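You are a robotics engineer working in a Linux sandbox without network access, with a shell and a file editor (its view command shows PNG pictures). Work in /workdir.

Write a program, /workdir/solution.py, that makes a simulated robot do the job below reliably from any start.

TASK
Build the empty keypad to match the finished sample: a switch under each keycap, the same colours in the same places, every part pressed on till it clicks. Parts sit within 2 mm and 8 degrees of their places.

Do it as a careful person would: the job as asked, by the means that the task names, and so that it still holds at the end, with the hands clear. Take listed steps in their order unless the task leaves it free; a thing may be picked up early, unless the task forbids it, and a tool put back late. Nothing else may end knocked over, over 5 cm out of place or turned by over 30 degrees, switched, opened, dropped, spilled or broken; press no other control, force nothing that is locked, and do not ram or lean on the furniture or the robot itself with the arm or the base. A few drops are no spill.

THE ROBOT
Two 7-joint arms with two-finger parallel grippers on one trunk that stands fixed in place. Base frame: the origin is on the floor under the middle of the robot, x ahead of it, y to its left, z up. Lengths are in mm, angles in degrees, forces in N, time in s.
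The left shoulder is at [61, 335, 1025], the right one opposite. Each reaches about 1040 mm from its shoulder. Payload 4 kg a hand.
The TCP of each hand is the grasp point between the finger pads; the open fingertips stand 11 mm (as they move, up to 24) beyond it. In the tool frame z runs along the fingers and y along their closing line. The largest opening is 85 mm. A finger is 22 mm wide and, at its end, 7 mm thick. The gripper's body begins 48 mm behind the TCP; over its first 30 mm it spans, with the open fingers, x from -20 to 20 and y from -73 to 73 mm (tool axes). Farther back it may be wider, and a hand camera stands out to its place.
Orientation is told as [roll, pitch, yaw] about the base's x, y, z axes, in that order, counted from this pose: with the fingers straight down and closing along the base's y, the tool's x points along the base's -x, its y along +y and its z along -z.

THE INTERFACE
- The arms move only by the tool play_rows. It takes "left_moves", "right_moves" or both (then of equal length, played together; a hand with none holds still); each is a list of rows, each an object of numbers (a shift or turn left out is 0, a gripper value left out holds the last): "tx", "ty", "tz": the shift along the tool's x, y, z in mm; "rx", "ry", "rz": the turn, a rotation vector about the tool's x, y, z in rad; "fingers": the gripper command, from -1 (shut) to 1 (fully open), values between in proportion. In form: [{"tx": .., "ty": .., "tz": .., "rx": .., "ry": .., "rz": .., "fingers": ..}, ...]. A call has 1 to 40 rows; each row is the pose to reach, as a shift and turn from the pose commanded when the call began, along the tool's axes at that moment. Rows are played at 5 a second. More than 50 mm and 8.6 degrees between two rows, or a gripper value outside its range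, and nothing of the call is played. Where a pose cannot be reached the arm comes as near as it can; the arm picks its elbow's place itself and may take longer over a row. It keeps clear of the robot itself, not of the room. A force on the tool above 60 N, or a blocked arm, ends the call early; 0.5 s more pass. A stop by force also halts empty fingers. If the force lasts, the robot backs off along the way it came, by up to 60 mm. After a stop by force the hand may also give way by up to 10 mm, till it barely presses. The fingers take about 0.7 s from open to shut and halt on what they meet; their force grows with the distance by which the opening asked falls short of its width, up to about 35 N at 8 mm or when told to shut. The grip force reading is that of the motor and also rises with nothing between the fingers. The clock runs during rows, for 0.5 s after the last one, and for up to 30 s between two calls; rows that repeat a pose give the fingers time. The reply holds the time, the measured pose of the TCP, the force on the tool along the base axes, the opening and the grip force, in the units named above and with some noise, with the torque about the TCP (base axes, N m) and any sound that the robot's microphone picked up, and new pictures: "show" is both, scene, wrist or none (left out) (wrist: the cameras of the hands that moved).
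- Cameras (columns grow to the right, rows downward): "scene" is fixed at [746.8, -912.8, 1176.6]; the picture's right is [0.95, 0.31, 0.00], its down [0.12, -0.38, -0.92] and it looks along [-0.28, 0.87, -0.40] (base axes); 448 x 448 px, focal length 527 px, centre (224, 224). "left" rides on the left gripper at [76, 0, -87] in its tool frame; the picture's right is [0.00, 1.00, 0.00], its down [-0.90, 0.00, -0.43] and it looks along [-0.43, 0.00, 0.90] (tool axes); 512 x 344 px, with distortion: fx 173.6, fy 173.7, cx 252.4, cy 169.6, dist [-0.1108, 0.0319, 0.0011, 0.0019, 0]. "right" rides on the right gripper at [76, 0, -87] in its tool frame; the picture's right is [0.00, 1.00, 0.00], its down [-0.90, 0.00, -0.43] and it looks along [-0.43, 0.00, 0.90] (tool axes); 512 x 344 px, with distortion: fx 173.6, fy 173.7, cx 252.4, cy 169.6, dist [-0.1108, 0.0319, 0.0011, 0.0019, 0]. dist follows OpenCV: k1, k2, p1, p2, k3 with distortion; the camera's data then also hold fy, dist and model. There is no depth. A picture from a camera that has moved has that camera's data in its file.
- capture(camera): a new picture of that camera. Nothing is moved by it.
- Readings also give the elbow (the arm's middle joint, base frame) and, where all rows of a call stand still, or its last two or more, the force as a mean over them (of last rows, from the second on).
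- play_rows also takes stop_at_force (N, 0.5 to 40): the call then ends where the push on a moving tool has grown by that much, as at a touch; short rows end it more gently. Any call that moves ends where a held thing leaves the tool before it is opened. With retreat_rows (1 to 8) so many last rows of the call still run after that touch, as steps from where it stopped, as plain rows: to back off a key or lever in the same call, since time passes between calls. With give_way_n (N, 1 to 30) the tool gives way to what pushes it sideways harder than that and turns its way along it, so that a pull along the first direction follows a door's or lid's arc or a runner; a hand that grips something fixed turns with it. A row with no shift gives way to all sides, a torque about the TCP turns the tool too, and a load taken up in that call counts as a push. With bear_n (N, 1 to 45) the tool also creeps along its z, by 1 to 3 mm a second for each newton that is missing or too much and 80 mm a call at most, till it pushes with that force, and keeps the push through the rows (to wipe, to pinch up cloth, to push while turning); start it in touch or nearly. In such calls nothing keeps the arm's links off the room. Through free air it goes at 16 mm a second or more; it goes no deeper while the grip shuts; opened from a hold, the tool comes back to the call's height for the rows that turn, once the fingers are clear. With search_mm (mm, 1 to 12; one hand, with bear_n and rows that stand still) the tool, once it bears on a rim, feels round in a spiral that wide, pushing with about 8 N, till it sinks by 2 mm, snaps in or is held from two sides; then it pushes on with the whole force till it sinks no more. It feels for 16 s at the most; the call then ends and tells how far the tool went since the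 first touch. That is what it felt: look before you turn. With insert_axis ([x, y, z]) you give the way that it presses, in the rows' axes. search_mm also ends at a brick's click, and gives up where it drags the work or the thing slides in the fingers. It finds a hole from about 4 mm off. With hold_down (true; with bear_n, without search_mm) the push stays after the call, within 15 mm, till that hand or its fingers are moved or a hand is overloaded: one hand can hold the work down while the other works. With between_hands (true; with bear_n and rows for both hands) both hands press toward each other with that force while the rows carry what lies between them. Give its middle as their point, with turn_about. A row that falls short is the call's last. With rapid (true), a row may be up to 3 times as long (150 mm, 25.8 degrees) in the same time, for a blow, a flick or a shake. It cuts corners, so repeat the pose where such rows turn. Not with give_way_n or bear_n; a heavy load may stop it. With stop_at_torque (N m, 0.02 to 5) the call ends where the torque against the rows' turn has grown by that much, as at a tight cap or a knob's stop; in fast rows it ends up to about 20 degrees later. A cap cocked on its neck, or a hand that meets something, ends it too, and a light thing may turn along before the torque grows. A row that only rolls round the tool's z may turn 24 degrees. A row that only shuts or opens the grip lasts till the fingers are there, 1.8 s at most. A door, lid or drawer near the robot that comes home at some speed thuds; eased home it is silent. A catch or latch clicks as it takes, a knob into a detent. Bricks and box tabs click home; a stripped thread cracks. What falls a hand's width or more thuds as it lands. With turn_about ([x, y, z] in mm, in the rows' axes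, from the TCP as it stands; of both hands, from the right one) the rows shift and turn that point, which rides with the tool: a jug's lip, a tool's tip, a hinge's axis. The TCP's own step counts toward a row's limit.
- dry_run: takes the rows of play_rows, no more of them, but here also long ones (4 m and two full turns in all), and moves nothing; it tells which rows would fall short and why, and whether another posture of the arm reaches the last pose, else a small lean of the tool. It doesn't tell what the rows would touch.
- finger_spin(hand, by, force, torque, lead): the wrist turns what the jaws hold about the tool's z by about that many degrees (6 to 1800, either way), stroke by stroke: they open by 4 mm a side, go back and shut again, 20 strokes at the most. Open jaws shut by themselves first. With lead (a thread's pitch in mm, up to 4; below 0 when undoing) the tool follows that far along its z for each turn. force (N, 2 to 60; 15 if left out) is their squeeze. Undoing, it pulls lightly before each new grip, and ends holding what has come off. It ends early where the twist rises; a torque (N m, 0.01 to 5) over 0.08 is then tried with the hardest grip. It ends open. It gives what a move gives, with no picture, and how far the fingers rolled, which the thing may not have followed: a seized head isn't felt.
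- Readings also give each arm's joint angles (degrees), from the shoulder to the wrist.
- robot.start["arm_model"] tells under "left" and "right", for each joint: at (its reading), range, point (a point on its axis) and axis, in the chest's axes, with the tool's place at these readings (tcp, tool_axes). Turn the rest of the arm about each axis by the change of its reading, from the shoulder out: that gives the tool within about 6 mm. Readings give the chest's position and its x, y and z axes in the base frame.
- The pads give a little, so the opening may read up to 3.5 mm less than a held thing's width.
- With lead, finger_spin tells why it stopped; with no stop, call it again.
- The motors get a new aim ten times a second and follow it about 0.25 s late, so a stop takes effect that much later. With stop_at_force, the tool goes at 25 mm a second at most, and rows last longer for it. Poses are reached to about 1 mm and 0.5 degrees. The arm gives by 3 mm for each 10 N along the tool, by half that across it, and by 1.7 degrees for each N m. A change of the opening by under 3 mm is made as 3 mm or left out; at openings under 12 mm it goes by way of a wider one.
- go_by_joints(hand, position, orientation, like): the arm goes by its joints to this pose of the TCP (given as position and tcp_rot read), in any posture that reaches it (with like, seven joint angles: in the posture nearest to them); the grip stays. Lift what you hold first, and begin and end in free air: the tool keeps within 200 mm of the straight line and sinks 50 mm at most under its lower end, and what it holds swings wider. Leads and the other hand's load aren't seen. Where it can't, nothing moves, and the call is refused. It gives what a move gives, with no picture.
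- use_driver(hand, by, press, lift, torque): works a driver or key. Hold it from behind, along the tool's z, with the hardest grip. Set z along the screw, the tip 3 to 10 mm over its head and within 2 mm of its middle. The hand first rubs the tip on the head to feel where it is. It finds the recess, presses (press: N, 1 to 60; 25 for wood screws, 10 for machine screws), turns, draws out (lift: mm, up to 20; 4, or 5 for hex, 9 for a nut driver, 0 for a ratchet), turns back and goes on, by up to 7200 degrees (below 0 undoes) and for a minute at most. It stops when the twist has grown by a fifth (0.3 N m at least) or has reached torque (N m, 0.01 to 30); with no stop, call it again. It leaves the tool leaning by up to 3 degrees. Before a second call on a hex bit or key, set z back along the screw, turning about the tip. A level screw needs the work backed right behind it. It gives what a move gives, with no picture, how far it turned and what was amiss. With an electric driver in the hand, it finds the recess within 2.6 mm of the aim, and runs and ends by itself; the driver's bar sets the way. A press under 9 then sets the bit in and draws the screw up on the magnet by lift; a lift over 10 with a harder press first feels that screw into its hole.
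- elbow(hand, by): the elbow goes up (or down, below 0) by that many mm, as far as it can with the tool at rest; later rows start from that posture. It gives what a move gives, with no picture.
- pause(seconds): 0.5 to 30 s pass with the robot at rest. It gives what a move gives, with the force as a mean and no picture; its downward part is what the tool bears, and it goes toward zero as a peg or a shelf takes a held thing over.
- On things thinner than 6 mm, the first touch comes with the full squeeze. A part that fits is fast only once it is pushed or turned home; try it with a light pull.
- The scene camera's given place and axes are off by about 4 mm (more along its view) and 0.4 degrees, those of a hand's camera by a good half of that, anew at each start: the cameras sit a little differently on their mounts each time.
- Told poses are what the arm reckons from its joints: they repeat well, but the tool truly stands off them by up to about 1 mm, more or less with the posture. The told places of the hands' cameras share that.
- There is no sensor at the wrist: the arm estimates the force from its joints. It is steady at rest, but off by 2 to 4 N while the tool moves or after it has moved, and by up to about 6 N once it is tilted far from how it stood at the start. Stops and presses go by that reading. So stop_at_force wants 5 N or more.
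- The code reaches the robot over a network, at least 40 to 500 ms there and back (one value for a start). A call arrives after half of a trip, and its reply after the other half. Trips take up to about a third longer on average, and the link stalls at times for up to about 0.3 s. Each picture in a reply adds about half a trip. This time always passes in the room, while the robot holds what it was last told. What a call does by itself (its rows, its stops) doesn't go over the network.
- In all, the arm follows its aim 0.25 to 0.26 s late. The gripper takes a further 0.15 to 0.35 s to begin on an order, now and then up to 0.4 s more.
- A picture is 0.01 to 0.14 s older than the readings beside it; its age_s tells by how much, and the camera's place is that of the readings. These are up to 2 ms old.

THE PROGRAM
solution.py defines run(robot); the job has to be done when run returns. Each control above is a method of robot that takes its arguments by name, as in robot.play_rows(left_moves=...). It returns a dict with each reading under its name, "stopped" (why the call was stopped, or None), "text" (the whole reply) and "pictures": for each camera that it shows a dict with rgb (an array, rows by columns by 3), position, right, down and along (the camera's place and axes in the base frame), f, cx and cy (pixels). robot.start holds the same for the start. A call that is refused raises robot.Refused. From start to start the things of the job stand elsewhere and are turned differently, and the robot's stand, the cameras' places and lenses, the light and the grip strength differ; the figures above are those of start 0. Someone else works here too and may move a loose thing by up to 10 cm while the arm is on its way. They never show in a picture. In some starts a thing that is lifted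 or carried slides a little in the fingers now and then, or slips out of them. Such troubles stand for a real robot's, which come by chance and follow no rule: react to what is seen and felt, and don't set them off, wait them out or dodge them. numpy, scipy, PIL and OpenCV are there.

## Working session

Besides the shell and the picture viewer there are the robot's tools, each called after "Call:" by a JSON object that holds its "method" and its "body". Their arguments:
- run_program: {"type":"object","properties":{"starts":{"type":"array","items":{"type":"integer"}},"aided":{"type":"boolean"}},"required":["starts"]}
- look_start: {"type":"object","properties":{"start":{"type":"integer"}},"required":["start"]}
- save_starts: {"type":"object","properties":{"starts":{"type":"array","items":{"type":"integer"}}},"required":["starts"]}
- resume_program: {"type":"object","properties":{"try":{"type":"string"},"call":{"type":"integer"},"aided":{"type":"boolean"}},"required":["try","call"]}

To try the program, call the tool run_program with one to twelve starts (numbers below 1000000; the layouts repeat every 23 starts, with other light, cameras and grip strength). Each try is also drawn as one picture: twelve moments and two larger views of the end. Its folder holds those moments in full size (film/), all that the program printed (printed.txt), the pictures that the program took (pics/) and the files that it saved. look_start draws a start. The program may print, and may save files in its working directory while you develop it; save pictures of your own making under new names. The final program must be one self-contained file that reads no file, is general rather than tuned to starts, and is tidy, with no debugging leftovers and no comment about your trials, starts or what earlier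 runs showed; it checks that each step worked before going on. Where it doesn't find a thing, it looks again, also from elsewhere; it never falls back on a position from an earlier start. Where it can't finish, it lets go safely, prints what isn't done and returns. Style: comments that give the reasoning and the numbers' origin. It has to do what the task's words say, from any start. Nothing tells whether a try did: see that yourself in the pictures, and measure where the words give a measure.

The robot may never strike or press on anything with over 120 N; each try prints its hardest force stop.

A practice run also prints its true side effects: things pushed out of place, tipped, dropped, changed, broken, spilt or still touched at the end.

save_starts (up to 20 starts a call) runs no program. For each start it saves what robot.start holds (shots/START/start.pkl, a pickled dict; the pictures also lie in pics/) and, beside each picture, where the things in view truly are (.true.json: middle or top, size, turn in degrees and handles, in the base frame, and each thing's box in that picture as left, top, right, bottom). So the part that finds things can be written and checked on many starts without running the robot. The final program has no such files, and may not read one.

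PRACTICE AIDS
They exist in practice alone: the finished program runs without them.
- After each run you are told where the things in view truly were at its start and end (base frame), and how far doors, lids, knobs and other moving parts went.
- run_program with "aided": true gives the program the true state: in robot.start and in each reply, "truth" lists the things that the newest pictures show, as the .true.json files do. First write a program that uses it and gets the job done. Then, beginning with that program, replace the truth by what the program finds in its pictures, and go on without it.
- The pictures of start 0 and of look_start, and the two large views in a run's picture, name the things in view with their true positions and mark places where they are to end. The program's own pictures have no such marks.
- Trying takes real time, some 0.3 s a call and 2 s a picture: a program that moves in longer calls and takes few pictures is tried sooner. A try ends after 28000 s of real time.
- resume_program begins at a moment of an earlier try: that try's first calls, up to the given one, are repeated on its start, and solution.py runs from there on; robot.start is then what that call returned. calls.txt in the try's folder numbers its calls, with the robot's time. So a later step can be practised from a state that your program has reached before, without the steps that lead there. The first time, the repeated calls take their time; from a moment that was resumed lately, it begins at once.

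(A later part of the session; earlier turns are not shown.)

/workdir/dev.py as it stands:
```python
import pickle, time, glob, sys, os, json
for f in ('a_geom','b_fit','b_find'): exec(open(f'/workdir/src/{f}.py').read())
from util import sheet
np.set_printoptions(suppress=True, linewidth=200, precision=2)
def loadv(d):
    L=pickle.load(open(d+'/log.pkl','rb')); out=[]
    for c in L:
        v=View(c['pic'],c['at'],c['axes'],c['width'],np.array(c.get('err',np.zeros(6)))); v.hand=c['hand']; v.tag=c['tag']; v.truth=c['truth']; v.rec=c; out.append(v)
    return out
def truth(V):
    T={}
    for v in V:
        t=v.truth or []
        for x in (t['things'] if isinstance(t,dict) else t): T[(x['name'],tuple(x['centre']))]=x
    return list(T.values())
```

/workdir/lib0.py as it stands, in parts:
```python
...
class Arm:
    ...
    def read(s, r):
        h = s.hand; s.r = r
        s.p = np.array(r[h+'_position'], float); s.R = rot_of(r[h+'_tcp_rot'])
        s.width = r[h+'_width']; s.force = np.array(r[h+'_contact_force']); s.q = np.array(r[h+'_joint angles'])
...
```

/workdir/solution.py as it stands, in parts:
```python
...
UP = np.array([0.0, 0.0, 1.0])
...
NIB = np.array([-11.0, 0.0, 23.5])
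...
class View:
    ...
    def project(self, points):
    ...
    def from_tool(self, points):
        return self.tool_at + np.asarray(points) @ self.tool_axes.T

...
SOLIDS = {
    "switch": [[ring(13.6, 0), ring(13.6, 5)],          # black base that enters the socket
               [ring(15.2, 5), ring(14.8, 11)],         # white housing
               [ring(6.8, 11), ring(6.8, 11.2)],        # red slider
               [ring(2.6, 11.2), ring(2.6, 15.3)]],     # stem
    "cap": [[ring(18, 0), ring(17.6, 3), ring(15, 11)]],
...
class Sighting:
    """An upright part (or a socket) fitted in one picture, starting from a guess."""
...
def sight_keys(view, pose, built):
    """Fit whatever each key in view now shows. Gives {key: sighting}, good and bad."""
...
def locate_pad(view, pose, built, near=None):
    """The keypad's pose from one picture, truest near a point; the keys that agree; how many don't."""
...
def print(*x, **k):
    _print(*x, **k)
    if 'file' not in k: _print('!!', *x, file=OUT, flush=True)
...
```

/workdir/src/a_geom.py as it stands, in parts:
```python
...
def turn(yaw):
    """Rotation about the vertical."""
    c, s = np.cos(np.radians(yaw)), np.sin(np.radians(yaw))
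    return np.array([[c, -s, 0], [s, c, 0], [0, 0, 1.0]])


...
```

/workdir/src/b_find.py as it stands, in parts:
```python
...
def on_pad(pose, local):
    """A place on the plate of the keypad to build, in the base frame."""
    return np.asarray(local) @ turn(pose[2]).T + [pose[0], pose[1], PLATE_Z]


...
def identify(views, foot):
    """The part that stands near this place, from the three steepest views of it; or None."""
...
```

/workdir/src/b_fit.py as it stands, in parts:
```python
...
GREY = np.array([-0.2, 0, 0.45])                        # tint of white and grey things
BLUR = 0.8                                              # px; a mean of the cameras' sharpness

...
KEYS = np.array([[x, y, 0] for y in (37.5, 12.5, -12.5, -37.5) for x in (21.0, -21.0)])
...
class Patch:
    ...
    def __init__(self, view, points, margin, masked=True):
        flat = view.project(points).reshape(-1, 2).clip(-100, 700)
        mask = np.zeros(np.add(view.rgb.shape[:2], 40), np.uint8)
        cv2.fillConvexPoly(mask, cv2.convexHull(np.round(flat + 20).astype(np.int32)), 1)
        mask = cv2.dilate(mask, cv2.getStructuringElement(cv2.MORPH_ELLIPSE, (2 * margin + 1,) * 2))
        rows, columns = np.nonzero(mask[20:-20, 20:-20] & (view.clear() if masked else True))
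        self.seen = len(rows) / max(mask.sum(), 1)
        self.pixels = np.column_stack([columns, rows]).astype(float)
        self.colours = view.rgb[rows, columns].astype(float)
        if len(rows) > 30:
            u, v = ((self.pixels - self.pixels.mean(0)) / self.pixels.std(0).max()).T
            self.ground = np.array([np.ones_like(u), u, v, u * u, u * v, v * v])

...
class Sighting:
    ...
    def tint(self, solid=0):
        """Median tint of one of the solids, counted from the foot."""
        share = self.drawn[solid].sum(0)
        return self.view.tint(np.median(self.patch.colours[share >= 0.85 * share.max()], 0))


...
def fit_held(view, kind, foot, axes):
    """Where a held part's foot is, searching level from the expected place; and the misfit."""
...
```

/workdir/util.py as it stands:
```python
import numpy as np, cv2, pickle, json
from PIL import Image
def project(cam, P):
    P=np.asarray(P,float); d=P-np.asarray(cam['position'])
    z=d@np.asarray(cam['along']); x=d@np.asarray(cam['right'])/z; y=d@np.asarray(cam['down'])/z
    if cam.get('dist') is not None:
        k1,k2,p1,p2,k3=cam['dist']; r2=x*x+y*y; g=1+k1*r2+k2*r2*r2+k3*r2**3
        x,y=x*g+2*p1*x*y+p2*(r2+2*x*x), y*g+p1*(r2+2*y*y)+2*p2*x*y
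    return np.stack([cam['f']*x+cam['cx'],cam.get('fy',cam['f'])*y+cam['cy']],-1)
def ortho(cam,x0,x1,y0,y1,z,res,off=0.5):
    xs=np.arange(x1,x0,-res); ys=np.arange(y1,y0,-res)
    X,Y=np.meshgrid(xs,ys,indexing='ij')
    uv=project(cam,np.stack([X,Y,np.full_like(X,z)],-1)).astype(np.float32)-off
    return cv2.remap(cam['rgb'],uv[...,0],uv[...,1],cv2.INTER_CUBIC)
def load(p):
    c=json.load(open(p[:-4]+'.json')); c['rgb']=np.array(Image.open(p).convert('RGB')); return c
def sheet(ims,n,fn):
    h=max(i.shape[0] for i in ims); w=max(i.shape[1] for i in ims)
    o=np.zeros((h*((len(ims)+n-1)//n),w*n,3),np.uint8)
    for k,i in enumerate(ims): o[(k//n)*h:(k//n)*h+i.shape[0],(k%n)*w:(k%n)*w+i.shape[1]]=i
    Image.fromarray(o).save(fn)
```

```bash
cd /workdir; wc -l runs/013_start0/exp.txt; grep -v "bear" runs/013_start0/exp.txt | cut -c1-170 | head -110
```

```text
874 runs/013_start0/exp.txt
survey 0 pad [699.87 -43.88  -0.04] sample [ 688.5 -222.5    0. ] err [array([ 2.65, -1.57, -1.4 , -0.45,  0.  ,  0.03]), array([ 1.57,  2.65,  4.27, -0.22, -0.39,  0.18]
   switch (670,241 0.19) (664,187 0.19) (605,228 0.20) (680,104 0.15) (739,257 0.14) (726,128 0.15) (626,62 0.23) (567,-84 0.19)
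   cap (713,-430 0.24) (565,74 0.16) (581,-234 0.15) (592,-125 0.09) (534,-292 0.10) (562,-360 0.12) (536,-133 0.12) (516,-86 0.12) (778,584 0.37) (627,-312 0.45)
   knob (543,-44 0.29) (609,-58 0.29)
pick switch [738.65 256.82] 34 left cost 1 az -56 lean 45 open 27 call 42 pic 18
   picked True [-0.93 -0.23] 0.19 w 15.4 hang 7.3
   held [-0.61 -1.    0.  ] 0.19
   place 0 pad [699.59 -43.96  -0.29] (7, 0, '0.04')
    touch [ 0.1  0.1 -0.8] F[-1.  1. -0.]
    touch [ 0.1 -0.3  8.8] F[-1. -1.  0.]
      [call 71 t=200] ['heard: snap'] [720.4   -6.64 775.22] 6.7
pick switch [679.82 103.52] -32 left cost 2 az -32 lean 45 open 27 call 74 pic 21
   picked True [-0.08 -0.07] 0.15 w 15.4 hang 6.5
   held [-0.52 -0.79 -0.  ] 0.18
   place 1 pad [699.38 -43.86  -0.31] (7, 0, '0.06')
    touch [ 0.  -0.5 -0.7] F[0. 1. 1.]
    touch [ 0.6 -0.2  9. ] F[1. 1. 1.]
      [call 109 t=271] ['heard: snap'] [678.88  -6.55 775.02] 6.7
pick switch [664.14 186.72] 37 left cost 1 az -53 lean 45 open 27 call 112 pic 24
   picked True [-0.17 -0.52] 0.28 w 15.4 hang 6.0
   held [-0.48 -0.62 -0.  ] 0.20
   place 2 pad [699.53 -43.2   -0.32] (5, 0, '0.03')
    touch [-0.  -0.4 -3.9] F[-1.  0.  1.]
    touch [0.3 0.1 9. ] F[-1. -1.  0.]
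      [call 142 t=333] ['heard: snap'] [720.86 -30.87 775.27] 6.7
pick switch [669.98 241.04] 52 left cost 1 az -38 lean 45 open 27 call 145 pic 27
   picked True [ 0.19 -0.11] 0.19 w 15.4 hang 7.6
   held [-0.36 -0.13 -0.  ] 0.20
   place 3 pad [699.51 -43.08  -0.58] (5, 0, '0.06')
    touch [ 0.1 -0.2 -3.9] F[0. 0. 3.]
    touch [-0.1  0.2  8.7] F[-0.  0.  0.]
      [call 180 t=402] ['heard: snap'] [678.38 -29.79 774.95] 6.7
pick switch [726.04 128.18] -11 left cost 4 az -11 lean 45 open 27 call 184 pic 30
   picked True [ 0.17 -0.07] 0.08 w 15.7 hang 6.5
   held [-0.45 -0.88 -0.  ] 0.23
   place 4 pad [699.51 -42.52  -0.46] (4, 0, '0.14')
    touch [ 0.  -0.2 -1.1] F[-1. -1.  0.]
    touch [ 0.8 -0.9  8.8] F[ 2. -0.  2.]
      [call 217 t=473] ['heard: snap'] [721.21 -55.61 775.18] 7.0
pick switch [604.77 228.31] 13 left cost 3 az -77 lean 45 open 27 call 220 pic 33
   picked True [-0.21 -0.66] 0.28 w 15.4 hang 6.6
   held [-0.66 -0.09  0.  ] 0.19
   place 5 pad [699.39 -42.62  -0.53] (4, 0, '0.19')
    touch [ 0.1  0.3 -0.7] F[-1. -2.  2.]
    touch [-0.2  0.3  8.7] F[-1.  1.  2.]
      [call 253 t=540] ['heard: snap'] [678.28 -54.87 774.86] 6.7
pick switch [625.93  62.35] 67 left cost 3 az -23 lean 45 open 27 call 256 pic 36
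   picked True [-0.15  0.07] 0.15 w 15.4 hang 6.6
   held [-0.2  -1.38 -0.  ] 0.20
   place 6 pad [698.98 -41.94  -0.36] (3, 0, '0.16')
    touch [ 0.1 -1.1 -1.8] F[0. 2. 1.]
    touch [ 0.1 -0.3  8.9] F[ 0. -0.  2.]
      [call 293 t=614] ['heard: snap'] [720.09 -80.34 775.06] 6.7
pick switch [566.85 -84.49] 75 left cost 7 az -15 lean 45 open 27 call 297 pic 39
   picked True [0.18 0.09] 0.11 w 15.4 hang 6.6
   held [-0.42 -0.55  0.  ] 0.18
   place 7 pad [699.09 -39.65   0.43] (3, 0, '0.20')
    touch [ 0.  -0.1 -0.6] F[0. 2. 0.]
    touch [ 0.8 -1.   8.8] F[ 0. -1.  1.]
      [call 329 t=683] ['heard: snap'] [679.43 -78.16 774.87] 7.0
pick knob [542.58 -43.58] 10 left cost 0 az -50 lean 45 open 33 call 332 pic 42
!! Setback: a knob is no longer where it was
survey 1 pad [697.5  -38.     0.43] sample [ 690.  -222.5    0. ] err [array([ 2.65, -1.57, -1.4 , -0.45,  0.  ,  0.03]), array([ 1.57,  2.65,  4.27, -0.22, -0.39,  0.18]
   switch 
   cap (581,-234 0.14) (534,-291 0.15) (592,-124 0.09) (564,74 0.16) (713,-429 0.34) (563,-359 0.09) (536,-133 0.14) (516,-86 0.19)
   knob (542,-43 0.33) (608,-57 0.42)
pick knob [542.25 -43.34] 4 right cost 0 az 49 lean 45 open 33 call 360 pic 55
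   picked True [0.85 0.32] 0.35 w 20.8 hang 5.0
   held [ 0.22 -0.83 -0.  ] 0.29
   place 8 pad [698.51 -37.94   0.31] (8, 0, '0.22')
    touch [ 0.1  0.1 12. ] F[-1. -0.  2.]
    touch [ 0.9  0.8 20.1] F[ 0. -0.  1.]
      [call 389 t=827] ['heard: snap'] [ 720.66 -106.82  786.43] 6.1
pick knob [608.23 -56.95] 1 right cost 0 az 46 lean 45 open 33 call 391 pic 58
   picked True [ 0.03 -0.41] 0.15 w 20.8 hang 5.1
   held [ 0.22 -0.19  0.  ] 0.31
   place 9 pad [698.34 -38.41  -0.53] (8, 0, '0.21')
    touch [-0.2 -0.6 12.6] F[ 2. -1.  0.]
    touch [ 0.6 -0.1 20.3] F[ 1. -1.  2.]
      [call 420 t=887] ['heard: snap'] [ 676.99 -107.07  786.62] 6.7
pick cap [ 534.11 -291.24] 1 right cost 4 az 91 lean 45 open 30 call 422 pic 61
   picked True [0.65 0.37] 0.17 w 17.6 hang 2.5
   held [ 0.47  0.6  -0.  ] 0.10
   place 0 pad [697.96 -40.36  -0.24] (3, 0, '0.15')
    touch [0.  0.5 7.8] F[0. 1. 1.]
      [call 445 t=939] ['heard: snap'] [718.51  -2.61 777.  ] 17.6
pick cap [ 562.89 -359.42] 67 right cost 2 az 67 lean 45 open 30 call 448 pic 64
   picked True [-0.09  0.17] 0.27 w 17.6 hang 2.4
   held [ 0.75  0.63 -0.  ] 0.12
   place 7 pad [697.89 -39.72  -0.17] (7, 0, '0.25')
    touch [-0.   0.   7.5] F[ 1. -1.  0.]
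   held [1.01 0.66 0.  ] 0.12
   place 7 pad [697.85 -40.13  -0.05] (7, 0, '0.22')
    touch [0.5 0.5 7.6] F[2. 1. 1.]
   held [0.73 0.37 0.  ] 0.12
   place 7 pad [697.97 -40.31  -0.06] (7, 0, '0.22')
    touch [0.3 0.4 7.4] F[ 1. -1.  2.]
   held [0.65 0.53 0.  ] 0.12
   place 7 pad [697.48 -40.88   0.34] (7, 0, '0.20')
    touch [-0.4  0.1  7.5] F[1. 0. 1.]
   held [0.62 0.64 0.  ] 0.12
   place 7 pad [697.65 -40.93   0.24] (7, 0, '0.24')
    touch [0.4 0.5 7.4] F[1. 1. 2.]
   held [ 0.64  0.59 -0.  ] 0.12
   place 7 pad [697.03 -40.82  -0.03] (7, 0, '0.22')
    touch [-0.  -0.7  7.4] F[ 0. -1.  0.]
!! Setback: a cap would not go into its place
    touch [-62.9  22.5 -18.4] F[-1. -1.  0.]
   put down [612. -56. 750.]
survey 2 pad [696.   -41.    -0.03] sample [ 688.5 -224.     0. ] err [array([ 2.65, -1.57, -1.4 , -0.45,  0.  ,  0.03]), array([ 1.57,  2.65,  4.27, -0.22, -0.39,  0.18]
```

```bash
cd /workdir; sed -n '5,33p' runs/013_start0/exp.txt | cut -c1-100; echo ...; grep -n "pick knob \[542.25" runs/013_start0/exp.txt; awk '/pick knob \[542.25/{f=1} f{print; if(++n>21) exit}' runs/013_start0/exp.txt | cut -c1-90; awk '/pick cap \[ 534.11/{f=1} f{print; if(++n>28) exit}' runs/013_start0/exp.txt | cut -c1-90; grep -A8 "left the tool" runs/013_start0/exp.txt | cut -c1-250 | head -14
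```

```text
pick switch [738.65 256.82] 34 left cost 1 az -56 lean 45 open 27 call 42 pic 18
   picked True [-0.93 -0.23] 0.19 w 15.4 hang 7.3
   held [-0.61 -1.    0.  ] 0.19
   place 0 pad [699.59 -43.96  -0.29] (7, 0, '0.04')
    touch [ 0.1  0.1 -0.8] F[-1.  1. -0.]
     bear 4 [-0.6  0.2 -3.9] F[ 1. -1. -0.]
     bear 7 [-0.3  0.2 -4. ] F[-1. -1.  6.]
     bear 7 [-0.3  0.  -4. ] F[ 0. -0.  5.]
     bear 10 [-0.3 -0.1 -4.2] F[-2.  1. 10.]
     bear 10 [-0.4 -0.2 -4.2] F[ 1.  0. 10.]
     bear 13 [-0.4 -0.2 -4.2] F[ 0. -0. 13.]
     bear 16 [-0.3 -0.2 -4.3] F[-0.  0. 14.]
     bear 0 [-0.3 -0.2 -4. ] F[1. 0. 4.]
     bear 0 [-0.3 -0.2 -3.9] F[-0. -0.  1.]
    touch [ 0.1 -0.3  8.8] F[-1. -1.  0.]
     bear 14 [ 0.  -0.4  8.3] F[-1.  0.  9.]
      [call 71 t=200] ['heard: snap'] [720.4   -6.64 775.22] 6.7
     bear 18 [-0.4 -0.1  7.2] F[-3.  1. 16.]
     bear 0 [-0.7 -0.   7.5] F[ 1. -2.  4.]
     bear 0 [-1.  -0.5  7.9] F[ 1. -1.  2.]
pick switch [679.82 103.52] -32 left cost 2 az -32 lean 45 open 27 call 74 pic 21
   picked True [-0.08 -0.07] 0.15 w 15.4 hang 6.5
   held [-0.52 -0.79 -0.  ] 0.18
   place 1 pad [699.38 -43.86  -0.31] (7, 0, '0.06')
    touch [ 0.  -0.5 -0.7] F[0. 1. 1.]
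     bear 4 [-0.1 -0.  -3. ] F[0. 1. 0.]
     bear 7 [ 0.2 -0.1 -3.8] F[0. 0. 6.]
     bear 7 [ 0.3 -0.1 -3.8] F[ 0. -1.  5.]
     bear 10 [ 0.6 -0.3 -3.9] F[-1.  0. 10.]
...
188:pick knob [542.25 -43.34] 4 right cost 0 az 49 lean 45 open 33 call 360 pic 55
pick knob [542.25 -43.34] 4 right cost 0 az 49 lean 45 open 33 call 360 pic 55
   picked True [0.85 0.32] 0.35 w 20.8 hang 5.0
   held [ 0.22 -0.83 -0.  ] 0.29
   place 8 pad [698.51 -37.94   0.31] (8, 0, '0.22')
    touch [ 0.1  0.1 12. ] F[-1. -0.  2.]
     bear 4 [-0.6 -0.2 11. ] F[ 1. -0.  1.]
     bear 7 [-0.9 -0.5  6.5] F[ 1. -2.  1.]
     bear 7 [-1.9 -1.6  3.8] F[ 0. -0.  5.]
     bear 10 [-1.5 -1.5  3.7] F[-2. -1. 10.]
     bear 10 [-1.8 -1.5  3.7] F[1. 1. 9.]
     bear 13 [-1.6 -1.5  3.6] F[-0.  0. 13.]
     bear 16 [-1.5 -1.4  3.5] F[-0.  0. 16.]
     bear 0 [-1.7 -1.7  4.8] F[0. 1. 1.]
    touch [ 0.9  0.8 20.1] F[ 0. -0.  1.]
     bear 14 [ 1.1  1.8 19. ] F[-0.  0. 11.]
      [call 389 t=827] ['heard: snap'] [ 720.66 -106.82  786.43] 6.1
     bear 18 [ 0.8  1.  18.4] F[ 0.  0. 18.]
     bear 0 [ 0.5  0.6 18.9] F[ 2. -1.  1.]
pick knob [608.23 -56.95] 1 right cost 0 az 46 lean 45 open 33 call 391 pic 58
   picked True [ 0.03 -0.41] 0.15 w 20.8 hang 5.1
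   held [ 0.22 -0.19  0.  ] 0.31
   place 9 pad [698.34 -38.41  -0.53] (8, 0, '0.21')
pick cap [ 534.11 -291.24] 1 right cost 4 az 91 lean 45 open 30 call 422 pic 61
   picked True [0.65 0.37] 0.17 w 17.6 hang 2.5
   held [ 0.47  0.6  -0.  ] 0.10
   place 0 pad [697.96 -40.36  -0.24] (3, 0, '0.15')
    touch [0.  0.5 7.8] F[0. 1. 1.]
     bear 4 [-0.3  0.6  7.7] F[-1.  2.  2.]
     bear 7 [-0.3  1.2  7.7] F[0. 1. 7.]
     bear 7 [-0.5  1.4  7.6] F[0. 0. 7.]
     bear 10 [-0.4  1.4  7.5] F[1. 0. 9.]
     bear 10 [-0.2  1.5  7.5] F[ 0.  1. 10.]
     bear 13 [0.  1.5 7.3] F[ 0.  1. 12.]
      [call 445 t=939] ['heard: snap'] [718.51  -2.61 777.  ] 17.6
     bear 16 [-0.1  0.9  6.5] F[ 1. -1. 14.]
     bear 0 [-0.   1.   6.5] F[2. 1. 2.]
pick cap [ 562.89 -359.42] 67 right cost 2 az 67 lean 45 open 30 call 448 pic 64
   picked True [-0.09  0.17] 0.27 w 17.6 hang 2.4
   held [ 0.75  0.63 -0.  ] 0.12
   place 7 pad [697.89 -39.72  -0.17] (7, 0, '0.25')
    touch [-0.   0.   7.5] F[ 1. -1.  0.]
     bear 4 [-0.1 -0.2  7.4] F[ 0. -0.  4.]
     bear 7 [ 0.2 -0.1  7.3] F[ 0. -1.  6.]
     bear 7 [ 0.3 -0.1  7.3] F[-0. -1.  8.]
     bear 10 [ 0.3 -0.2  7.4] F[-0. -1. 10.]
     bear 10 [ 0.2 -0.2  7.3] F[ 2.  0. 11.]
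     bear 13 [ 0.2 -0.2  7.3] F[ 1. -0. 12.]
     bear 16 [ 0.3 -0.1  7.2] F[ 0.  0. 16.]
     bear 0 [ 0.2 -0.2  7.4] F[0. 1. 1.]
   held [1.01 0.66 0.  ] 0.12
   place 7 pad [697.85 -40.13  -0.05] (7, 0, '0.22')
      [call 867 t=1850] ['stopped in row 5 (right hand): the held thing left the tool; the commanded pose is now the measured one'] [720.2   39.52 811.14] 0.0
!! Setback: the right hand didn't get to [720.  40. 812.]: stopped in row 5 (right hand): the held thing left the tool; the commanded pose is now the measured one
!! Setback: the cap slipped out
survey 5 pad [694.5  -45.5    1.05] sample [ 688.5 -224.     0. ] err [array([ 2.65, -1.57, -1.4 , -0.45,  0.  ,  0.03]), array([ 1.57,  2.65,  4.27, -0.22, -0.39,  0.18])] call 896
   switch 
   cap (613,-9 0.18) (565,74 0.14) (592,-125 0.10) (581,-234 0.11) (613,-56 0.08) (722,39 0.23) (866,-127 0.48)
   knob 
pick cap [565.32  73.51] 30 right cost 2 az 30 lean 45 open 30 call 896 pic 138
   picked True [-0.83 -0.04] 0.14 w 17.6 hang 2.3
   held [ 0.67 -0.03  0.  ] 0.28
```

```bash
cd /workdir; ls -l --time-style=full-iso runs/013_start0/ | cut -c30-; ls -l --time-style=full-iso solution.py | cut -c30-; grep -n -B6 "left the tool" runs/013_start0/exp.txt | head -8| cut -c1-150; grep -B3 "keypad is not" runs/013_start0/exp.txt | cut -c1-120
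cat > t_k.py <<'EOF'
from dev import *
from PIL import Image
V=loadv('runs/013_start0')
v=V[42]; foot=np.array([542.6,-43.6,750])
for kind in SOLIDS:
    s=Sighting(v,kind,foot,(0,) if kind=='knob' else (0,45)); print(kind,s.foot,s.misfit)
def crop(v,p,r=24):
    c=np.round(v.project(p)).astype(int); im=np.pad(v.rgb,((r,r),(r,r),(0,0)))[c[1]:c[1]+2*r,c[0]:c[0]+2*r].astype(np.uint8); return cv2.resize(im,(288,288),interpolation=cv2.INTER_CUBIC)
ims=[crop(V[42],foot+8*UP),crop(V[55],foot+8*UP),crop(V[58],np.array([608,-57,758]))]+[crop(V[k],V[k].from_tool(NIB),36) for k in (56,59)]
Image.fromarray(np.hstack(ims)).save('v/a.png')
for i,v in enumerate(V):
    if v.tag=='sight_place' and i>100:
        pose,ag,o=locate_pad(v,v.rec['pad'],v.rec['built'])
        if o>0: print(i,v.rec['built'][:8],len(ag),o,{k:round(s.misfit,2) for k,s in sight_keys(v,pose,v.rec['built']).items()})
EOF
export OMP_NUM_THREADS=1; python3 t_k.py 2>&1 | grep -v Warn | cut -c1-200 | awk 'NR<4 || NR%4==0'
```

```text
40454 1970-01-01 00:00:00.000000000 +0000 calls.txt
40917 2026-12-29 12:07:26.928733951 +0000 exp.txt
 4096 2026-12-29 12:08:54.180737631 +0000 film
03183 1970-01-01 00:00:00.000000000 +0000 film.png
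94649 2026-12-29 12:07:27.292733966 +0000 log.pkl
20480 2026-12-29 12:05:52.015818892 +0000 pics
  656 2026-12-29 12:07:26.928733951 +0000 printed.txt
56240 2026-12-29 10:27:50.115354582 +0000 solution.py
0 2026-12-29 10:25:22.932475651 +0000 solution.py
450-     bear 7 [0.3 0.1 9.7] F[0. 0. 6.]
451-     bear 10 [0.6 0.  9.8] F[-0. -1. 11.]
452-     bear 10 [0.6 0.  9.8] F[-2. -0.  9.]
453-     bear 13 [0.7 0.1 9.7] F[-1. -0. 12.]
454-     bear 16 [0.8 0.1 9.7] F[-1. -0. 15.]
455-     bear 0 [0.2 0.1 9.8] F[1. 0. 2.]
456:      [call 867 t=1850] ['stopped in row 5 (right hand): the held thing left the tool; the commanded pose is now the measured one'] [720.2   39.52
457:!! Setback: the right hand didn't get to [720.  40. 812.]: stopped in row 5 (right hand): the held thing left the tool; the commanded pose is now 
pick cap [600.24  -7.82] 1 right cost 5 az 91 lean 45 open 30 call 1209 pic 188
   picked True [0.01 0.3 ] 0.20 w 17.6 hang 2.2
   held [0.79 0.28 0.01] 0.38
!! Setback: the keypad is not where it was
--
pick cap [599.8   -8.86] 0 right cost 5 az 90 lean 45 open 30 call 1581 pic 257
   picked True [0.25 0.35] 0.16 w 17.6 hang 2.3
   held [0.71 0.65 0.  ] 0.35
!! Setback: the keypad is not where it was
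switch [542.01 -42.86 750.  ] 0.683119205852782
cap [542.74 -43.05 750.  ] 0.5706524429793887
knob [543.42 -42.54 750.  ] 0.5071444976099281
125 ['cap', 'switch', 'cap', 'switch', 'switch', 'switch', 'switch', 'switch'] 4 1 {0: np.float64(0.3), 1: np.float64(0.08), 2: np.float64(0.13), 3: np.float64(0.08), 5: np.float64(0.1)}
150 ['cap', 'switch', 'cap', 'switch', 'switch', 'switch', 'switch', 'switch'] 4 1 {0: np.float64(0.25), 1: np.float64(0.09), 2: np.float64(0.11), 3: np.float64(0.1), 4: np.float64(0.13)}
260 ['cap', 'switch', 'cap', 'switch', 'switch', 'switch', 'cap', 'switch'] 1 3 {0: np.float64(0.4), 1: np.float64(0.38), 2: 1.0, 3: np.float64(0.67), 7: np.float64(0.45)}
```

View /workdir/v/a.png

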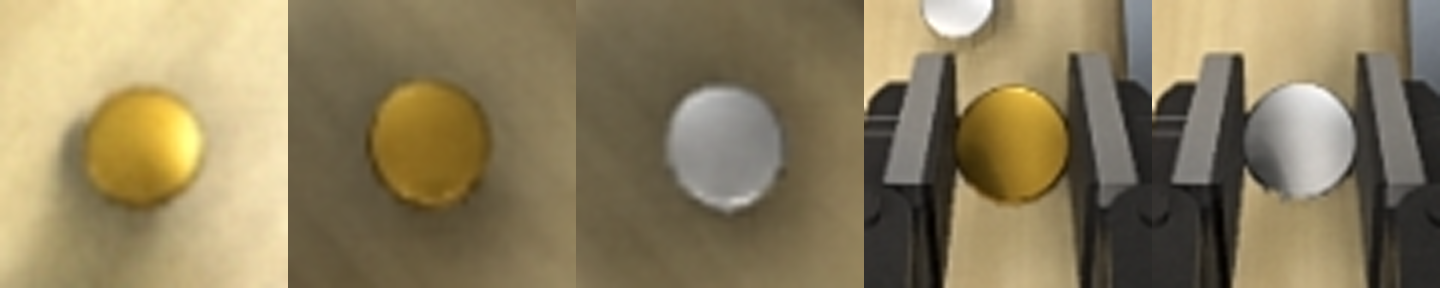

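```bash
cd /workdir; for r in 009_start0 010_start0 011_start0 012_start0 007_start0 007_start2 007_start3; do echo $r $(stat -c '%y' runs/$r/solution.py runs/$r/printed.txt | cut -c12-19) $(tail -1 runs/$r/calls.txt); done
python3 - <<'EOF'
import os,glob
fs=sorted(glob.glob('/workdir/runs/013_start0/pics/*.png'),key=lambda f:int(os.path.basename(f).split('_')[0]))
T=[(os.path.basename(f),os.stat(f).st_mtime) for f in fs]
t0=T[0][1]
print([(n.split('_')[0],round(t-t0)) for n,t in T[:70]])
EOF
sed -n '30,76p' runs/013_start0/calls.txt | awk '{printf "%s:%s ", $1, $2}'; nproc; uptime
```

```text
009_start0 08:19:30 08:19:30 412 630.8 s play_rows
010_start0 08:51:36 08:51:36 470 711.9 s play_rows
011_start0 09:16:49 09:16:50 556 838.1 s play_rows
012_start0 09:27:14 09:27:14 883 1798.9 s play_rows
007_start0 08:07:32 08:10:47 114 187.3 s play_rows
007_start2 08:07:31 08:07:31 44 98.0 s play_rows
007_start3 08:07:31 08:07:31 44 78.9 s play_rows
[('000', 0), ('000', 0), ('000', 0), ('006', 0), ('009', 0), ('011', 0), ('014', 0), ('016', 0), ('019', 0), ('024', 0), ('027', 0), ('029', 0), ('032', 0), ('034', 0), ('037', 0), ('040', 0), ('042', 0), ('045', 0), ('052', 0), ('054', 0), ('057', 0), ('060', 0), ('067', 0), ('069', 0), ('098', 0), ('105', 0), ('107', 0), ('141', 0), ('148', 0), ('150', 0), ('178', 0), ('184', 0), ('187', 0), ('220', 0), ('227', 0), ('229', 0), ('259', 0), ('266', 0), ('268', 0), ('298', 0), ('304', 0), ('306', 0), ('341', 0), ('347', 0), ('350', 0), ('378', 0), ('380', 0), ('382', 0), ('384', 0), ('386', 0), ('389', 0), ('391', 0), ('395', 0), ('397', 0), ('399', 0), ('401', 0), ('403', 0), ('406', 0), ('408', 0), ('414', 0), ('417', 0), ('441', 0), ('447', 0), ('449', 0), ('473', 0), ('479', 0), ('481', 0), ('500', 0), ('506', 0), ('508', 0)]
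30:75.3 31:78.1 32:79.4 33:83.7 34:84.9 35:89.6 36:100.4 37:106.0 38:107.3 39:110.1 40:111.4 41:115.6 42:116.9 43:146.6 44:147.9 45:149.8 46:151.9 47:153.6 48:155.4 49:158.0 50:159.3 51:160.9 52:162.2 53:163.6 54:165.5 55:167.5 56:170.6 57:173.6 58:176.7 59:179.7 60:182.8 61:184.2 62:185.7 63:187.2 64:188.6 65:190.4 66:192.1 67:193.7 68:194.8 69:197.1 70:198.6 71:200.0 72:201.5 73:202.9 74:204.6 75:207.7 76:208.9 2
 12:15:47 up  4:35,  0 users,  load average: 0.19, 0.05, 0.02
```

```bash
cd /workdir; awk 'NR>330' runs/013_start0/exp.txt | grep -v "bear\|^   [skc]" | cut -c1-75 | sed 's/pad //' | awk '/^   held/{h=$0; next} /^   place/{p=$0; next} /touch/{print h p $0; next} /^pick|^!!/{print}' | tr -s ' ' | head -64
cat > t_k.py <<'EOF'
from dev import *
from PIL import Image
V=loadv('runs/013_start0')
I=[i for i,v in enumerate(V) if v.tag=='sight_place']
def big(v): return cv2.resize(v.rgb[20:280,126:386].astype(np.uint8),(520,520),interpolation=cv2.INTER_CUBIC)
Image.fromarray(np.hstack([big(V[k]) for k in (125,259,260)])).save('v/a.png')
EOF
python3 t_k.py
```

```text
 touch [ 0.1 0.1 19. ] F[ 1. -1. 1.]
pick cap [ 713.01 -429.76] 7 right cost 4 az 7 lean 45 open 30 call 660 pic
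 held [ 0.71 -0.15 -0. ] 0.13 place 1 [696.6 -41.56 0.09] (3, 0, '0.26') touch [0.6 0.1 7.8] F[-3. -2. 3.]
 held [ 0.59 -0.06 -0. ] 0.13 place 1 [695.01 -42.1 1.39] (3, 0, '0.30') touch [0.4 0.2 7.8] F[ 1. -1. 2.]
 held [ 0.78 -0.06 -0. ] 0.12 place 1 [695.24 -42.33 1.39] (3, 0, '0.27') touch [1. 0.2 7.8] F[0. 0. 2.]
 held [ 0.52 -0.35 -0. ] 0.14 place 1 [695.57 -42.51 1.03] (3, 0, '0.28') touch [-0.8 0.5 7.6] F[-0. 0. 1.]
 held [ 0.51 -0.02 -0. ] 0.14 place 1 [695.08 -42.56 1.44] (3, 0, '0.30') touch [0.2 0.5 7.7] F[ 0. -1. 2.]
 held [ 0.54 -0.13 0. ] 0.13 place 1 [694.72 -43.82 1.99] (3, 0, '0.23') touch [ 0.5 -1.1 7.7] F[2. 0. 0.]
!! Setback: a cap would not go into its place
 held [ 0.54 -0.13 0. ] 0.13 place 1 [694.72 -43.82 1.99] (3, 0, '0.23') touch [-58.9 -1.1 -18.3] F[ 1. -2. 1.]
pick cap [516.09 -86.13] 2 right cost 4 az 92 lean 45 open 30 call 806 pic 
 held [ 0.36 0.1 -0. ] 0.12 place 4 [694.86 -45.83 1.33] (5, 0, '0.23') touch [0.7 0.4 7.6] F[-2. 1. 1.]
 held [ 0.7 -0.28 0. ] 0.11 place 4 [694.36 -45.8 1.29] (5, 0, '0.28') touch [ 0.6 0.1 10.1] F[0. 0. 1.]
 held [ 0.89 0.03 -0. ] 0.21 place 4 [693.08 -45.68 1.05] (4, 1, '0.13') touch [ 0.9 -0. 9.9] F[ 1. -1. 2.]
!! Setback: the right hand didn't get to [720. 40. 812.]: stopped in row 5
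!! Setback: the cap slipped out
pick cap [565.32 73.51] 30 right cost 2 az 30 lean 45 open 30 call 896 pic
 held [ 0.67 -0.03 0. ] 0.28 place 5 [693.57 -45.78 1.79] (4, 1, '0.12') touch [0.4 0.3 8.1] F[-1. 3. 2.]
 held [0.37 0.13 0. ] 0.28 place 5 [693.41 -45.68 1.65] (5, 0, '0.27') touch [0.2 0.2 8.4] F[-2. -0. -1.]
 held [ 0.67 -0.39 -0. ] 0.30 place 5 [693.22 -45.75 1.72] (4, 1, '0.14') touch [ 0.8 0.1 12.7] F[ 0. -1. 1.]
 held [ 0.71 -0.69 -0. ] 0.22 place 5 [693.52 -45.82 1.73] (4, 1, '0.14') touch [-0.8 0.2 12.7] F[-1. 0. 2.]
 held [ 0.63 -1.11 -0. ] 0.34 place 5 [692.08 -45. 1.69] (5, 0, '0.25') touch [ 0.2 1. 14.2] F[-1. 1. 1.]
 held [ 1.33 -1.62 -0. ] 0.14 place 5 [692.25 -44.38 1.4 ] (4, 1, '0.13') touch [-0.3 -0.5 13.6] F[1. 0. 1.]
!! Setback: a cap would not go into its place
 held [ 1.33 -1.62 -0. ] 0.14 place 5 [692.25 -44.38 1.4 ] (4, 1, '0.13') touch [-106. 0.1 -11.6] F[-1. -0. 0.]
pick cap [612.6 -8.62] 0 right cost 9 az 0 lean 45 open 30 call 1053 pic 
 held [ 1.01 -0.34 0. ] 0.14 place 1 [692.18 -44.42 1.31] (3, 0, '0.33') touch [-0.2 -0.1 8.3] F[-0. 0. 1.]
 held [ 0.85 -0.12 -0. ] 0.15 place 1 [691.75 -44.19 1.43] (3, 0, '0.29') touch [0.9 0.3 8.4] F[-1. -0. -0.]
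 held [ 0.74 0. -0. ] 0.15 place 1 [691.89 -44.41 1.5 ] (3, 0, '0.28') touch [1.2 0.3 8.3] F[-1. -2. -2.]
 held [ 0.91 -0.31 -0. ] 0.14 place 1 [692.05 -44.7 1.51] (3, 0, '0.28') touch [-0.7 0.4 8.4] F[ 0. -1. 1.]
 held [ 0.78 -0.01 -0. ] 0.15 place 1 [691.42 -44.51 1.81] (3, 0, '0.29') touch [0.4 1.7 8.4] F[-1. 0. -1.]
 held [ 0.88 -0.18 0. ] 0.14 place 1 [691.44 -43.52 1.53] (3, 0, '0.31') touch [-0.2 -0.4 8.2] F[-0. 0. 3.]
!! Setback: a cap would not go into its place
 held [ 0.88 -0.18 0. ] 0.14 place 1 [691.44 -43.52 1.53] (3, 0, '0.31') touch [-68.7 -1.2 -17.8] F[2. 1. 1.]
pick cap [600.24 -7.82] 1 right cost 5 az 91 lean 45 open 30 call 1209 pic
!! Setback: the keyis not where it was
 held [0.79 0.28 0.01] 0.38 place 1 [691.44 -43.52 1.53] (3, 0, '0.31') touch [ -92.8 -170. -18. ] F[-0. -1. 1.]
pick cap [ 576.42 -177.21] 1 right cost 5 az 91 lean 45 open 30 call 1255 p
 held [0.54 0.28 0. ] 0.13 place 1 [690.71 -43.9 1.8 ] (3, 0, '0.27') touch [0.3 0.2 7.6] F[-1. -2. -1.]
 held [ 0.83 0.32 -0.01] 0.15 place 1 [690.85 -43.96 1.94] (3, 0, '0.29') touch [ 0.3 -0.1 7.8] F[-0. -1. 1.]
 held [ 0.54 0.49 -0. ] 0.15 place 1 [689.83 -44.23 2.56] (3, 0, '0.28') touch [0.3 0. 7.7] F[-1. -1. 2.]
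 held [ 0.71 0.25 -0. ] 0.14 place 1 [689.88 -44.38 2.65] (3, 0, '0.28') touch [-0.5 -0.3 10.5] F[-1. 1. 3.]
 held [ 1.04 -0.38 0. ] 0.14 place 1 [689.52 -44.61 2.88] (3, 0, '0.27') touch [ 0.2 0.6 10.5] F[-1. 0. 2.]
 held [ 0.88 -0.39 -0. ] 0.13 place 1 [688.27 -43.81 3.42] (3, 0, '0.26') touch [ 0.6 -0.7 10.7] F[-2. -0. -1.]
!! Setback: a cap would not go into its place
 held [ 0.88 -0.39 -0. ] 0.13 place 1 [688.27 -43.81 3.42] (3, 0, '0.26') touch [-64.6 0.3 -13. ] F[-0. -1. 0.]
pick cap [ 592.23 -124.71] 90 right cost 5 az 0 lean 45 open 30 call 1405 p
 held [ 0.58 -0.65 0. ] 0.15 place 6 [687.6 -44.14 3.29] (7, 0, '0.24') touch [0.3 0.8 7.6] F[1. 1. 1.]
pick cap [600.52 -7.51] -0 right cost 9 az -0 lean 45 open 30 call 1432 pi
 held [ 0.75 -0.18 0. ] 0.14 place 1 [688.65 -43.8 3.51] (3, 0, '0.28') touch [ 0.7 -0.9 8.1] F[-0. -2. 1.]
 held [ 0.56 -0.12 0. ] 0.14 place 1 [689.05 -44.59 3.44] (3, 0, '0.28') touch [ 0.2 -0.7 8.1] F[ 1. -2. 1.]
 held [0.76 0.27 0. ] 0.14 place 1 [689.62 -45.51 3.36] (3, 0, '0.27') touch [ 1.2 -0.1 8. ] F[1. 0. 2.]
 held [ 0.85 0.27 -0. ] 0.13 place 1 [690.17 -45.95 3.06] (3, 0, '0.29') touch [-0.8 -0.1 8. ] F[ 0. -1. 2.]
 held [0.78 0.01 0. ] 0.14 place 1 [689.53 -46.4 3.36] (3, 0, '0.27') touch [-0.2 1.1 7.9] F[-1. 2. 2.]
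 held [1.05 0.01 0.01] 0.14 place 1 [689.51 -45.82 3.47] (3, 0, '0.31') touch [-0.2 -0.7 9.2] F[-1. 0. -0.]
!! Setback: a cap would not go into its place
 held [1.05 0.01 0.01] 0.14 place 1 [689.51 -45.82 3.47] (3, 0, '0.31') touch [-65.6 1.2 -18.1] F[ 2. -0. -0.]
pick cap [599.8 -8.86] 0 right cost 5 az 90 lean 45 open 30 call 1581 pic
!! Setback: the keyis not where it was
 held [0.71 0.65 0. ] 0.35 place 1 [689.51 -45.82 3.47] (3, 0, '0.31') touch [ -53.8 -104.1 -17.9] F[ 1. 0. -0.]
pick cap [ 612.93 -115.53] 1 right cost 5 az 1 lean 45 open 30 call 1627 pi
 held [ 0.61 -0.66 0. ] 0.14 place 1 [688.78 -46.93 3.93] (3, 0, '0.28') touch [0.3 0.2 8.2] F[ 1. -2. 1.]
 held [ 0.94 -0.49 0. ] 0.14 place 1 [689.16 -47.46 3.93] (3, 0, '0.29') touch [0.6 0.4 8. ] F[1. 1. 0.]
 held [ 0.56 -0.28 0. ] 0.15 place 1 [689.07 -47.37 3.98] (3, 0, '0.28') touch [0.9 0.4 8.2] F[1. 0. 1.]
```

View /workdir/v/a.png

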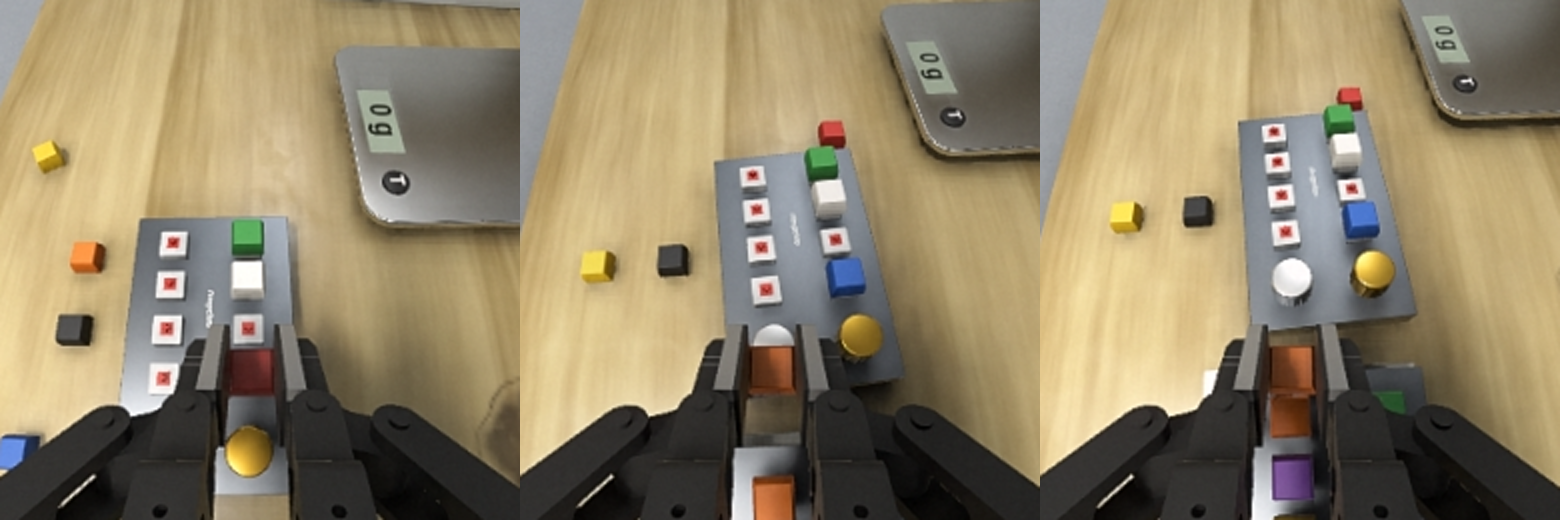

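```bash
cd /workdir; grep "^survey" runs/013_start0/exp.txt | cut -c1-75
cat > t_k.py <<'EOF'
from dev import *
V=loadv('runs/013_start0'); last=None
for i,v in enumerate(V):
    if v.tag in('sight_held','sight_place') and v.rec['held']!='knob':
        nib=v.from_tool(NIB); T=truth([v]); t=min(T,key=lambda t:np.linalg.norm(t['centre']-nib))
        row=(t['name'][:6], round(nib[2]-t['foot_top_z'][0]-v.rec['hang']), t['tilt'])
        if row!=last and (abs(row[1])>0.6 or row[2]>1): print(i,v.tag[6:],*row, np.round((t['centre']-nib)[:2],1), end=' | ')
        last=row
EOF
python3 t_k.py
```

```text
survey 0 pad [699.87 -43.88  -0.04] sample [ 688.5 -222.5    0. ] err [arra
survey 1 pad [697.5  -38.     0.43] sample [ 690.  -222.5    0. ] err [arra
survey 2 pad [696.   -41.    -0.03] sample [ 688.5 -224.     0. ] err [arra
survey 3 pad [696.   -45.5    1.99] sample [ 688.5 -222.5    0. ] err [arra
survey 5 pad [694.5  -45.5    1.05] sample [ 688.5 -224.     0. ] err [arra
survey 6 pad [693.  -47.   -1.6] sample [ 688.5 -222.5    0. ] err [array([
survey 7 pad [ 690.   -144.5    -1.47] sample [ 690.  -222.5    0. ] err [a
survey 8 pad [690.   -42.5   -1.47] sample [ 688.5 -224.     0. ] err [arra
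survey 9 pad [690.   -44.     3.42] sample [ 688.5 -222.5    0. ] err [arra
survey 10 pad [ 691.5  -146.     -2.53] sample [ 690.  -222.5    0. ] err [
survey 11 pad [690.   -47.     3.47] sample [ 688.5 -224.     0. ] err [arr
29 place key sw -1 0 [-0.4  0.7] | 41 place key sw -1 0 [0.1 0.6] | 65 held black  -1 0 [0.5 0.5] | 68 place black  -1 0 [-0.2  0.3] | 72 place black  -1 0 [ 0.2 -0.1] | 74 place black  -1 0 [-0.2  0.5] | 90 held white  -1 1 [0.6 0.3] | 92 held white  -1 0 [-0.   0.3] | 120 held red ke -1 0 [-0.3  0.3] | 123 place red ke -1 0 [0.4 0.2] | 124 held red ke 2 0 [-0.2  0.1] | 140 place yellow 1 0 [ 0.  -0.9] | 142 place yellow 1 1 [ 0.6 -0.4] | 145 held yellow 5 0 [-0.4  0. ] | 146 place yellow 4 0 [ 0.3 -0.3] | 147 held yellow 5 0 [-0.3 -0.5] | 149 held yellow 6 7 [ 0.4 -1.4] | 150 place yellow 7 7 [-0.2 -0.6] | 165 place orange 1 0 [ 0.4 -0.3] | 167 place orange 1 0 [ 0.2 -0. ] | 169 place orange 1 0 [0.4 0. ] | 170 held orange 1 1 [0.6 0.1] | 171 place orange 1 0 [ 0.1 -0.4] | 174 held orange 1 0 [-0.2 -0.2] | 205 held orange -1 0 [ 0.6 -0.2] | 212 place orange 3 1 [ 0.4 -0. ] | 213 held orange 3 0 [0.2 0.2] | 215 held orange 2 0 [ 0.2 -0.1] | 216 place orange 2 1 [ 0.6 -0.4] | 233 held orange 1 1 [ 0.3 -0.5] | 236 place orange 1 0 [0.2 0.1] | 241 held orange 1 0 [-0.2  0.1] | 244 place orange 1 1 [ 0.1 -0.4] | 275 place orange 1 0 [ 0.2 -0.8] | 276 held orange 1 1 [ 0.7 -0.9] | 284 held orange 1 0 [-0.  -1.2] | 285 place orange 1 1 [-0.3 -1.2] | 
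```

```bash
cd /workdir; cat > t_k.py <<'EOF'
from dev import *
V=loadv('runs/012_start0')
for i,v in enumerate(V): print(i,v.tag,v.from_tool(NIB),[t['centre'] for t in truth([v]) if 'yellow' in t['name']])
EOF
python3 t_k.py
python3 - <<'EOF'
p='/workdir/src/b_fit.py'; s=open(p).read()
s=s.replace('''        self.colours = view.rgb[rows, columns].astype(float)
        if len(rows) > 30:
''','''        self.rgb = view.rgb[rows, columns].astype(float)
        if len(rows) > 30:
            # Shadows and highlights change brightness, not hue, so brightness counts for less.
            grey = self.rgb.mean(0) / np.linalg.norm(self.rgb.mean(0))
            self.colours = self.rgb - SHADE * np.outer(self.rgb @ grey, grey)
''').replace('np.median(self.patch.colours[share','np.median(self.patch.rgb[share').replace('BLUR = 0.8 ','SHADE = 0.6\nBLUR = 0.8 ')
open(p,'w').write(s)
EOF
cat > t_s.py <<'EOF'
import dev
from dev import *
V=loadv('runs/013_start0')
for sh in (0,0.5,0.7):
    dev.SHADE=sh
    E={}
    for i,v in enumerate(V):
        if v.tag=='pick':
            nib=v.from_tool(NIB); p=identify([v],np.r_[nib[:2],750])
            if p: E.setdefault('pick '+p.kind,[]).append(p.misfit)
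            else: print('miss',i)
        if v.tag=='sight_held' and i<140:
            nib=v.from_tool(NIB); f,m=fit_held(v,v.rec['held'],nib-v.rec['hang']*UP,turn(np.degrees(np.arctan2(v.tool_axes[0,1],-v.tool_axes[1,1])))); E.setdefault('held '+v.rec['held'],[]).append(m); E.setdefault('heldx '+v.rec['held'],[]).append((f-nib)[0])
        if v.tag=='sight_place' and i<170 and i%2:
            pose,ag,o=locate_pad(v,v.rec['pad'],v.rec['built'])
            for k,s in sight_keys(v,pose,v.rec['built']).items():
                E.setdefault('key '+s.kind,[]).append(s.misfit); E.setdefault('keyerr '+s.kind,[]).append(np.linalg.norm((s.foot-on_pad(pose,KEYS[k]))[:2]))
    print(sh,'; '.join('%s %.2f/%.2f/%.2f'%(k,np.median(e),np.std(e),np.max(e)) for k,e in sorted(E.items())))
EOF
export OMP_NUM_THREADS=1; time python3 t_s.py 2>&1 | grep -v Warn
```

```text
0 hover [624.89  61.88 779.97] [[565.0, 74.0, 756.0]]
1 held [629.27 -79.66 805.1 ] [[565.0, 74.0, 756.0]]
2 hover [565.54  73.93 779.52] [[614.0, 54.0, 756.0]]
3 held [629.43 -79.95 805.27] [[614.0, 54.0, 756.0]]
4 hover [609.85 -34.65 779.99] [[614.0, 54.0, 756.0]]
5 held [630.51 -80.7  804.79] [[614.0, 54.0, 756.0]]
6 after [640.3  -59.85 814.79] [[614.0, 54.0, 756.0]]
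miss 42
0 held cap 0.12/0.04/0.29; held knob 0.30/0.01/0.31; held switch 0.20/0.01/0.22; heldx cap 0.65/0.14/1.01; heldx knob 0.22/0.00/0.22; heldx switch -0.47/0.14/-0.17; key cap 0.23/0.08/0.32; key socket 0.04/0.01/0.06; key switch 0.09/0.05/0.21; keyerr cap 0.32/0.55/2.03; keyerr socket 0.14/0.12/0.40; keyerr switch 0.16/0.18/0.91; pick cap 0.17/0.05/0.27; pick knob 0.24/0.09/0.33; pick switch 0.16/0.06/0.28
0.5 held cap 0.12/0.04/0.26; held knob 0.27/0.02/0.29; held switch 0.19/0.01/0.22; heldx cap 0.64/0.14/1.01; heldx knob 0.26/0.01/0.27; heldx switch -0.42/0.15/-0.12; key cap 0.18/0.06/0.27; key socket 0.04/0.01/0.06; key switch 0.07/0.04/0.20; keyerr cap 0.30/0.23/0.80; keyerr socket 0.13/0.11/0.38; keyerr switch 0.16/0.18/0.92; pick cap 0.09/0.05/0.27; pick knob 0.20/0.07/0.31; pick switch 0.11/0.04/0.20
0.7 held cap 0.13/0.03/0.23; held knob 0.22/0.03/0.26; held switch 0.18/0.01/0.20; heldx cap 0.64/0.15/1.00; heldx knob 0.33/0.01/0.34; heldx switch -0.30/0.14/-0.05; key cap 0.12/0.04/0.22; key socket 0.04/0.01/0.05; key switch 0.06/0.04/0.18; keyerr cap 0.18/0.14/0.44; keyerr socket 0.12/0.10/0.34; keyerr switch 0.15/0.18/0.92; pick cap 0.05/0.06/0.27; pick knob 0.12/0.04/0.20; pick switch 0.08/0.03/0.13
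real	0m43.415s
user	0m42.812s
sys	0m0.563s
```

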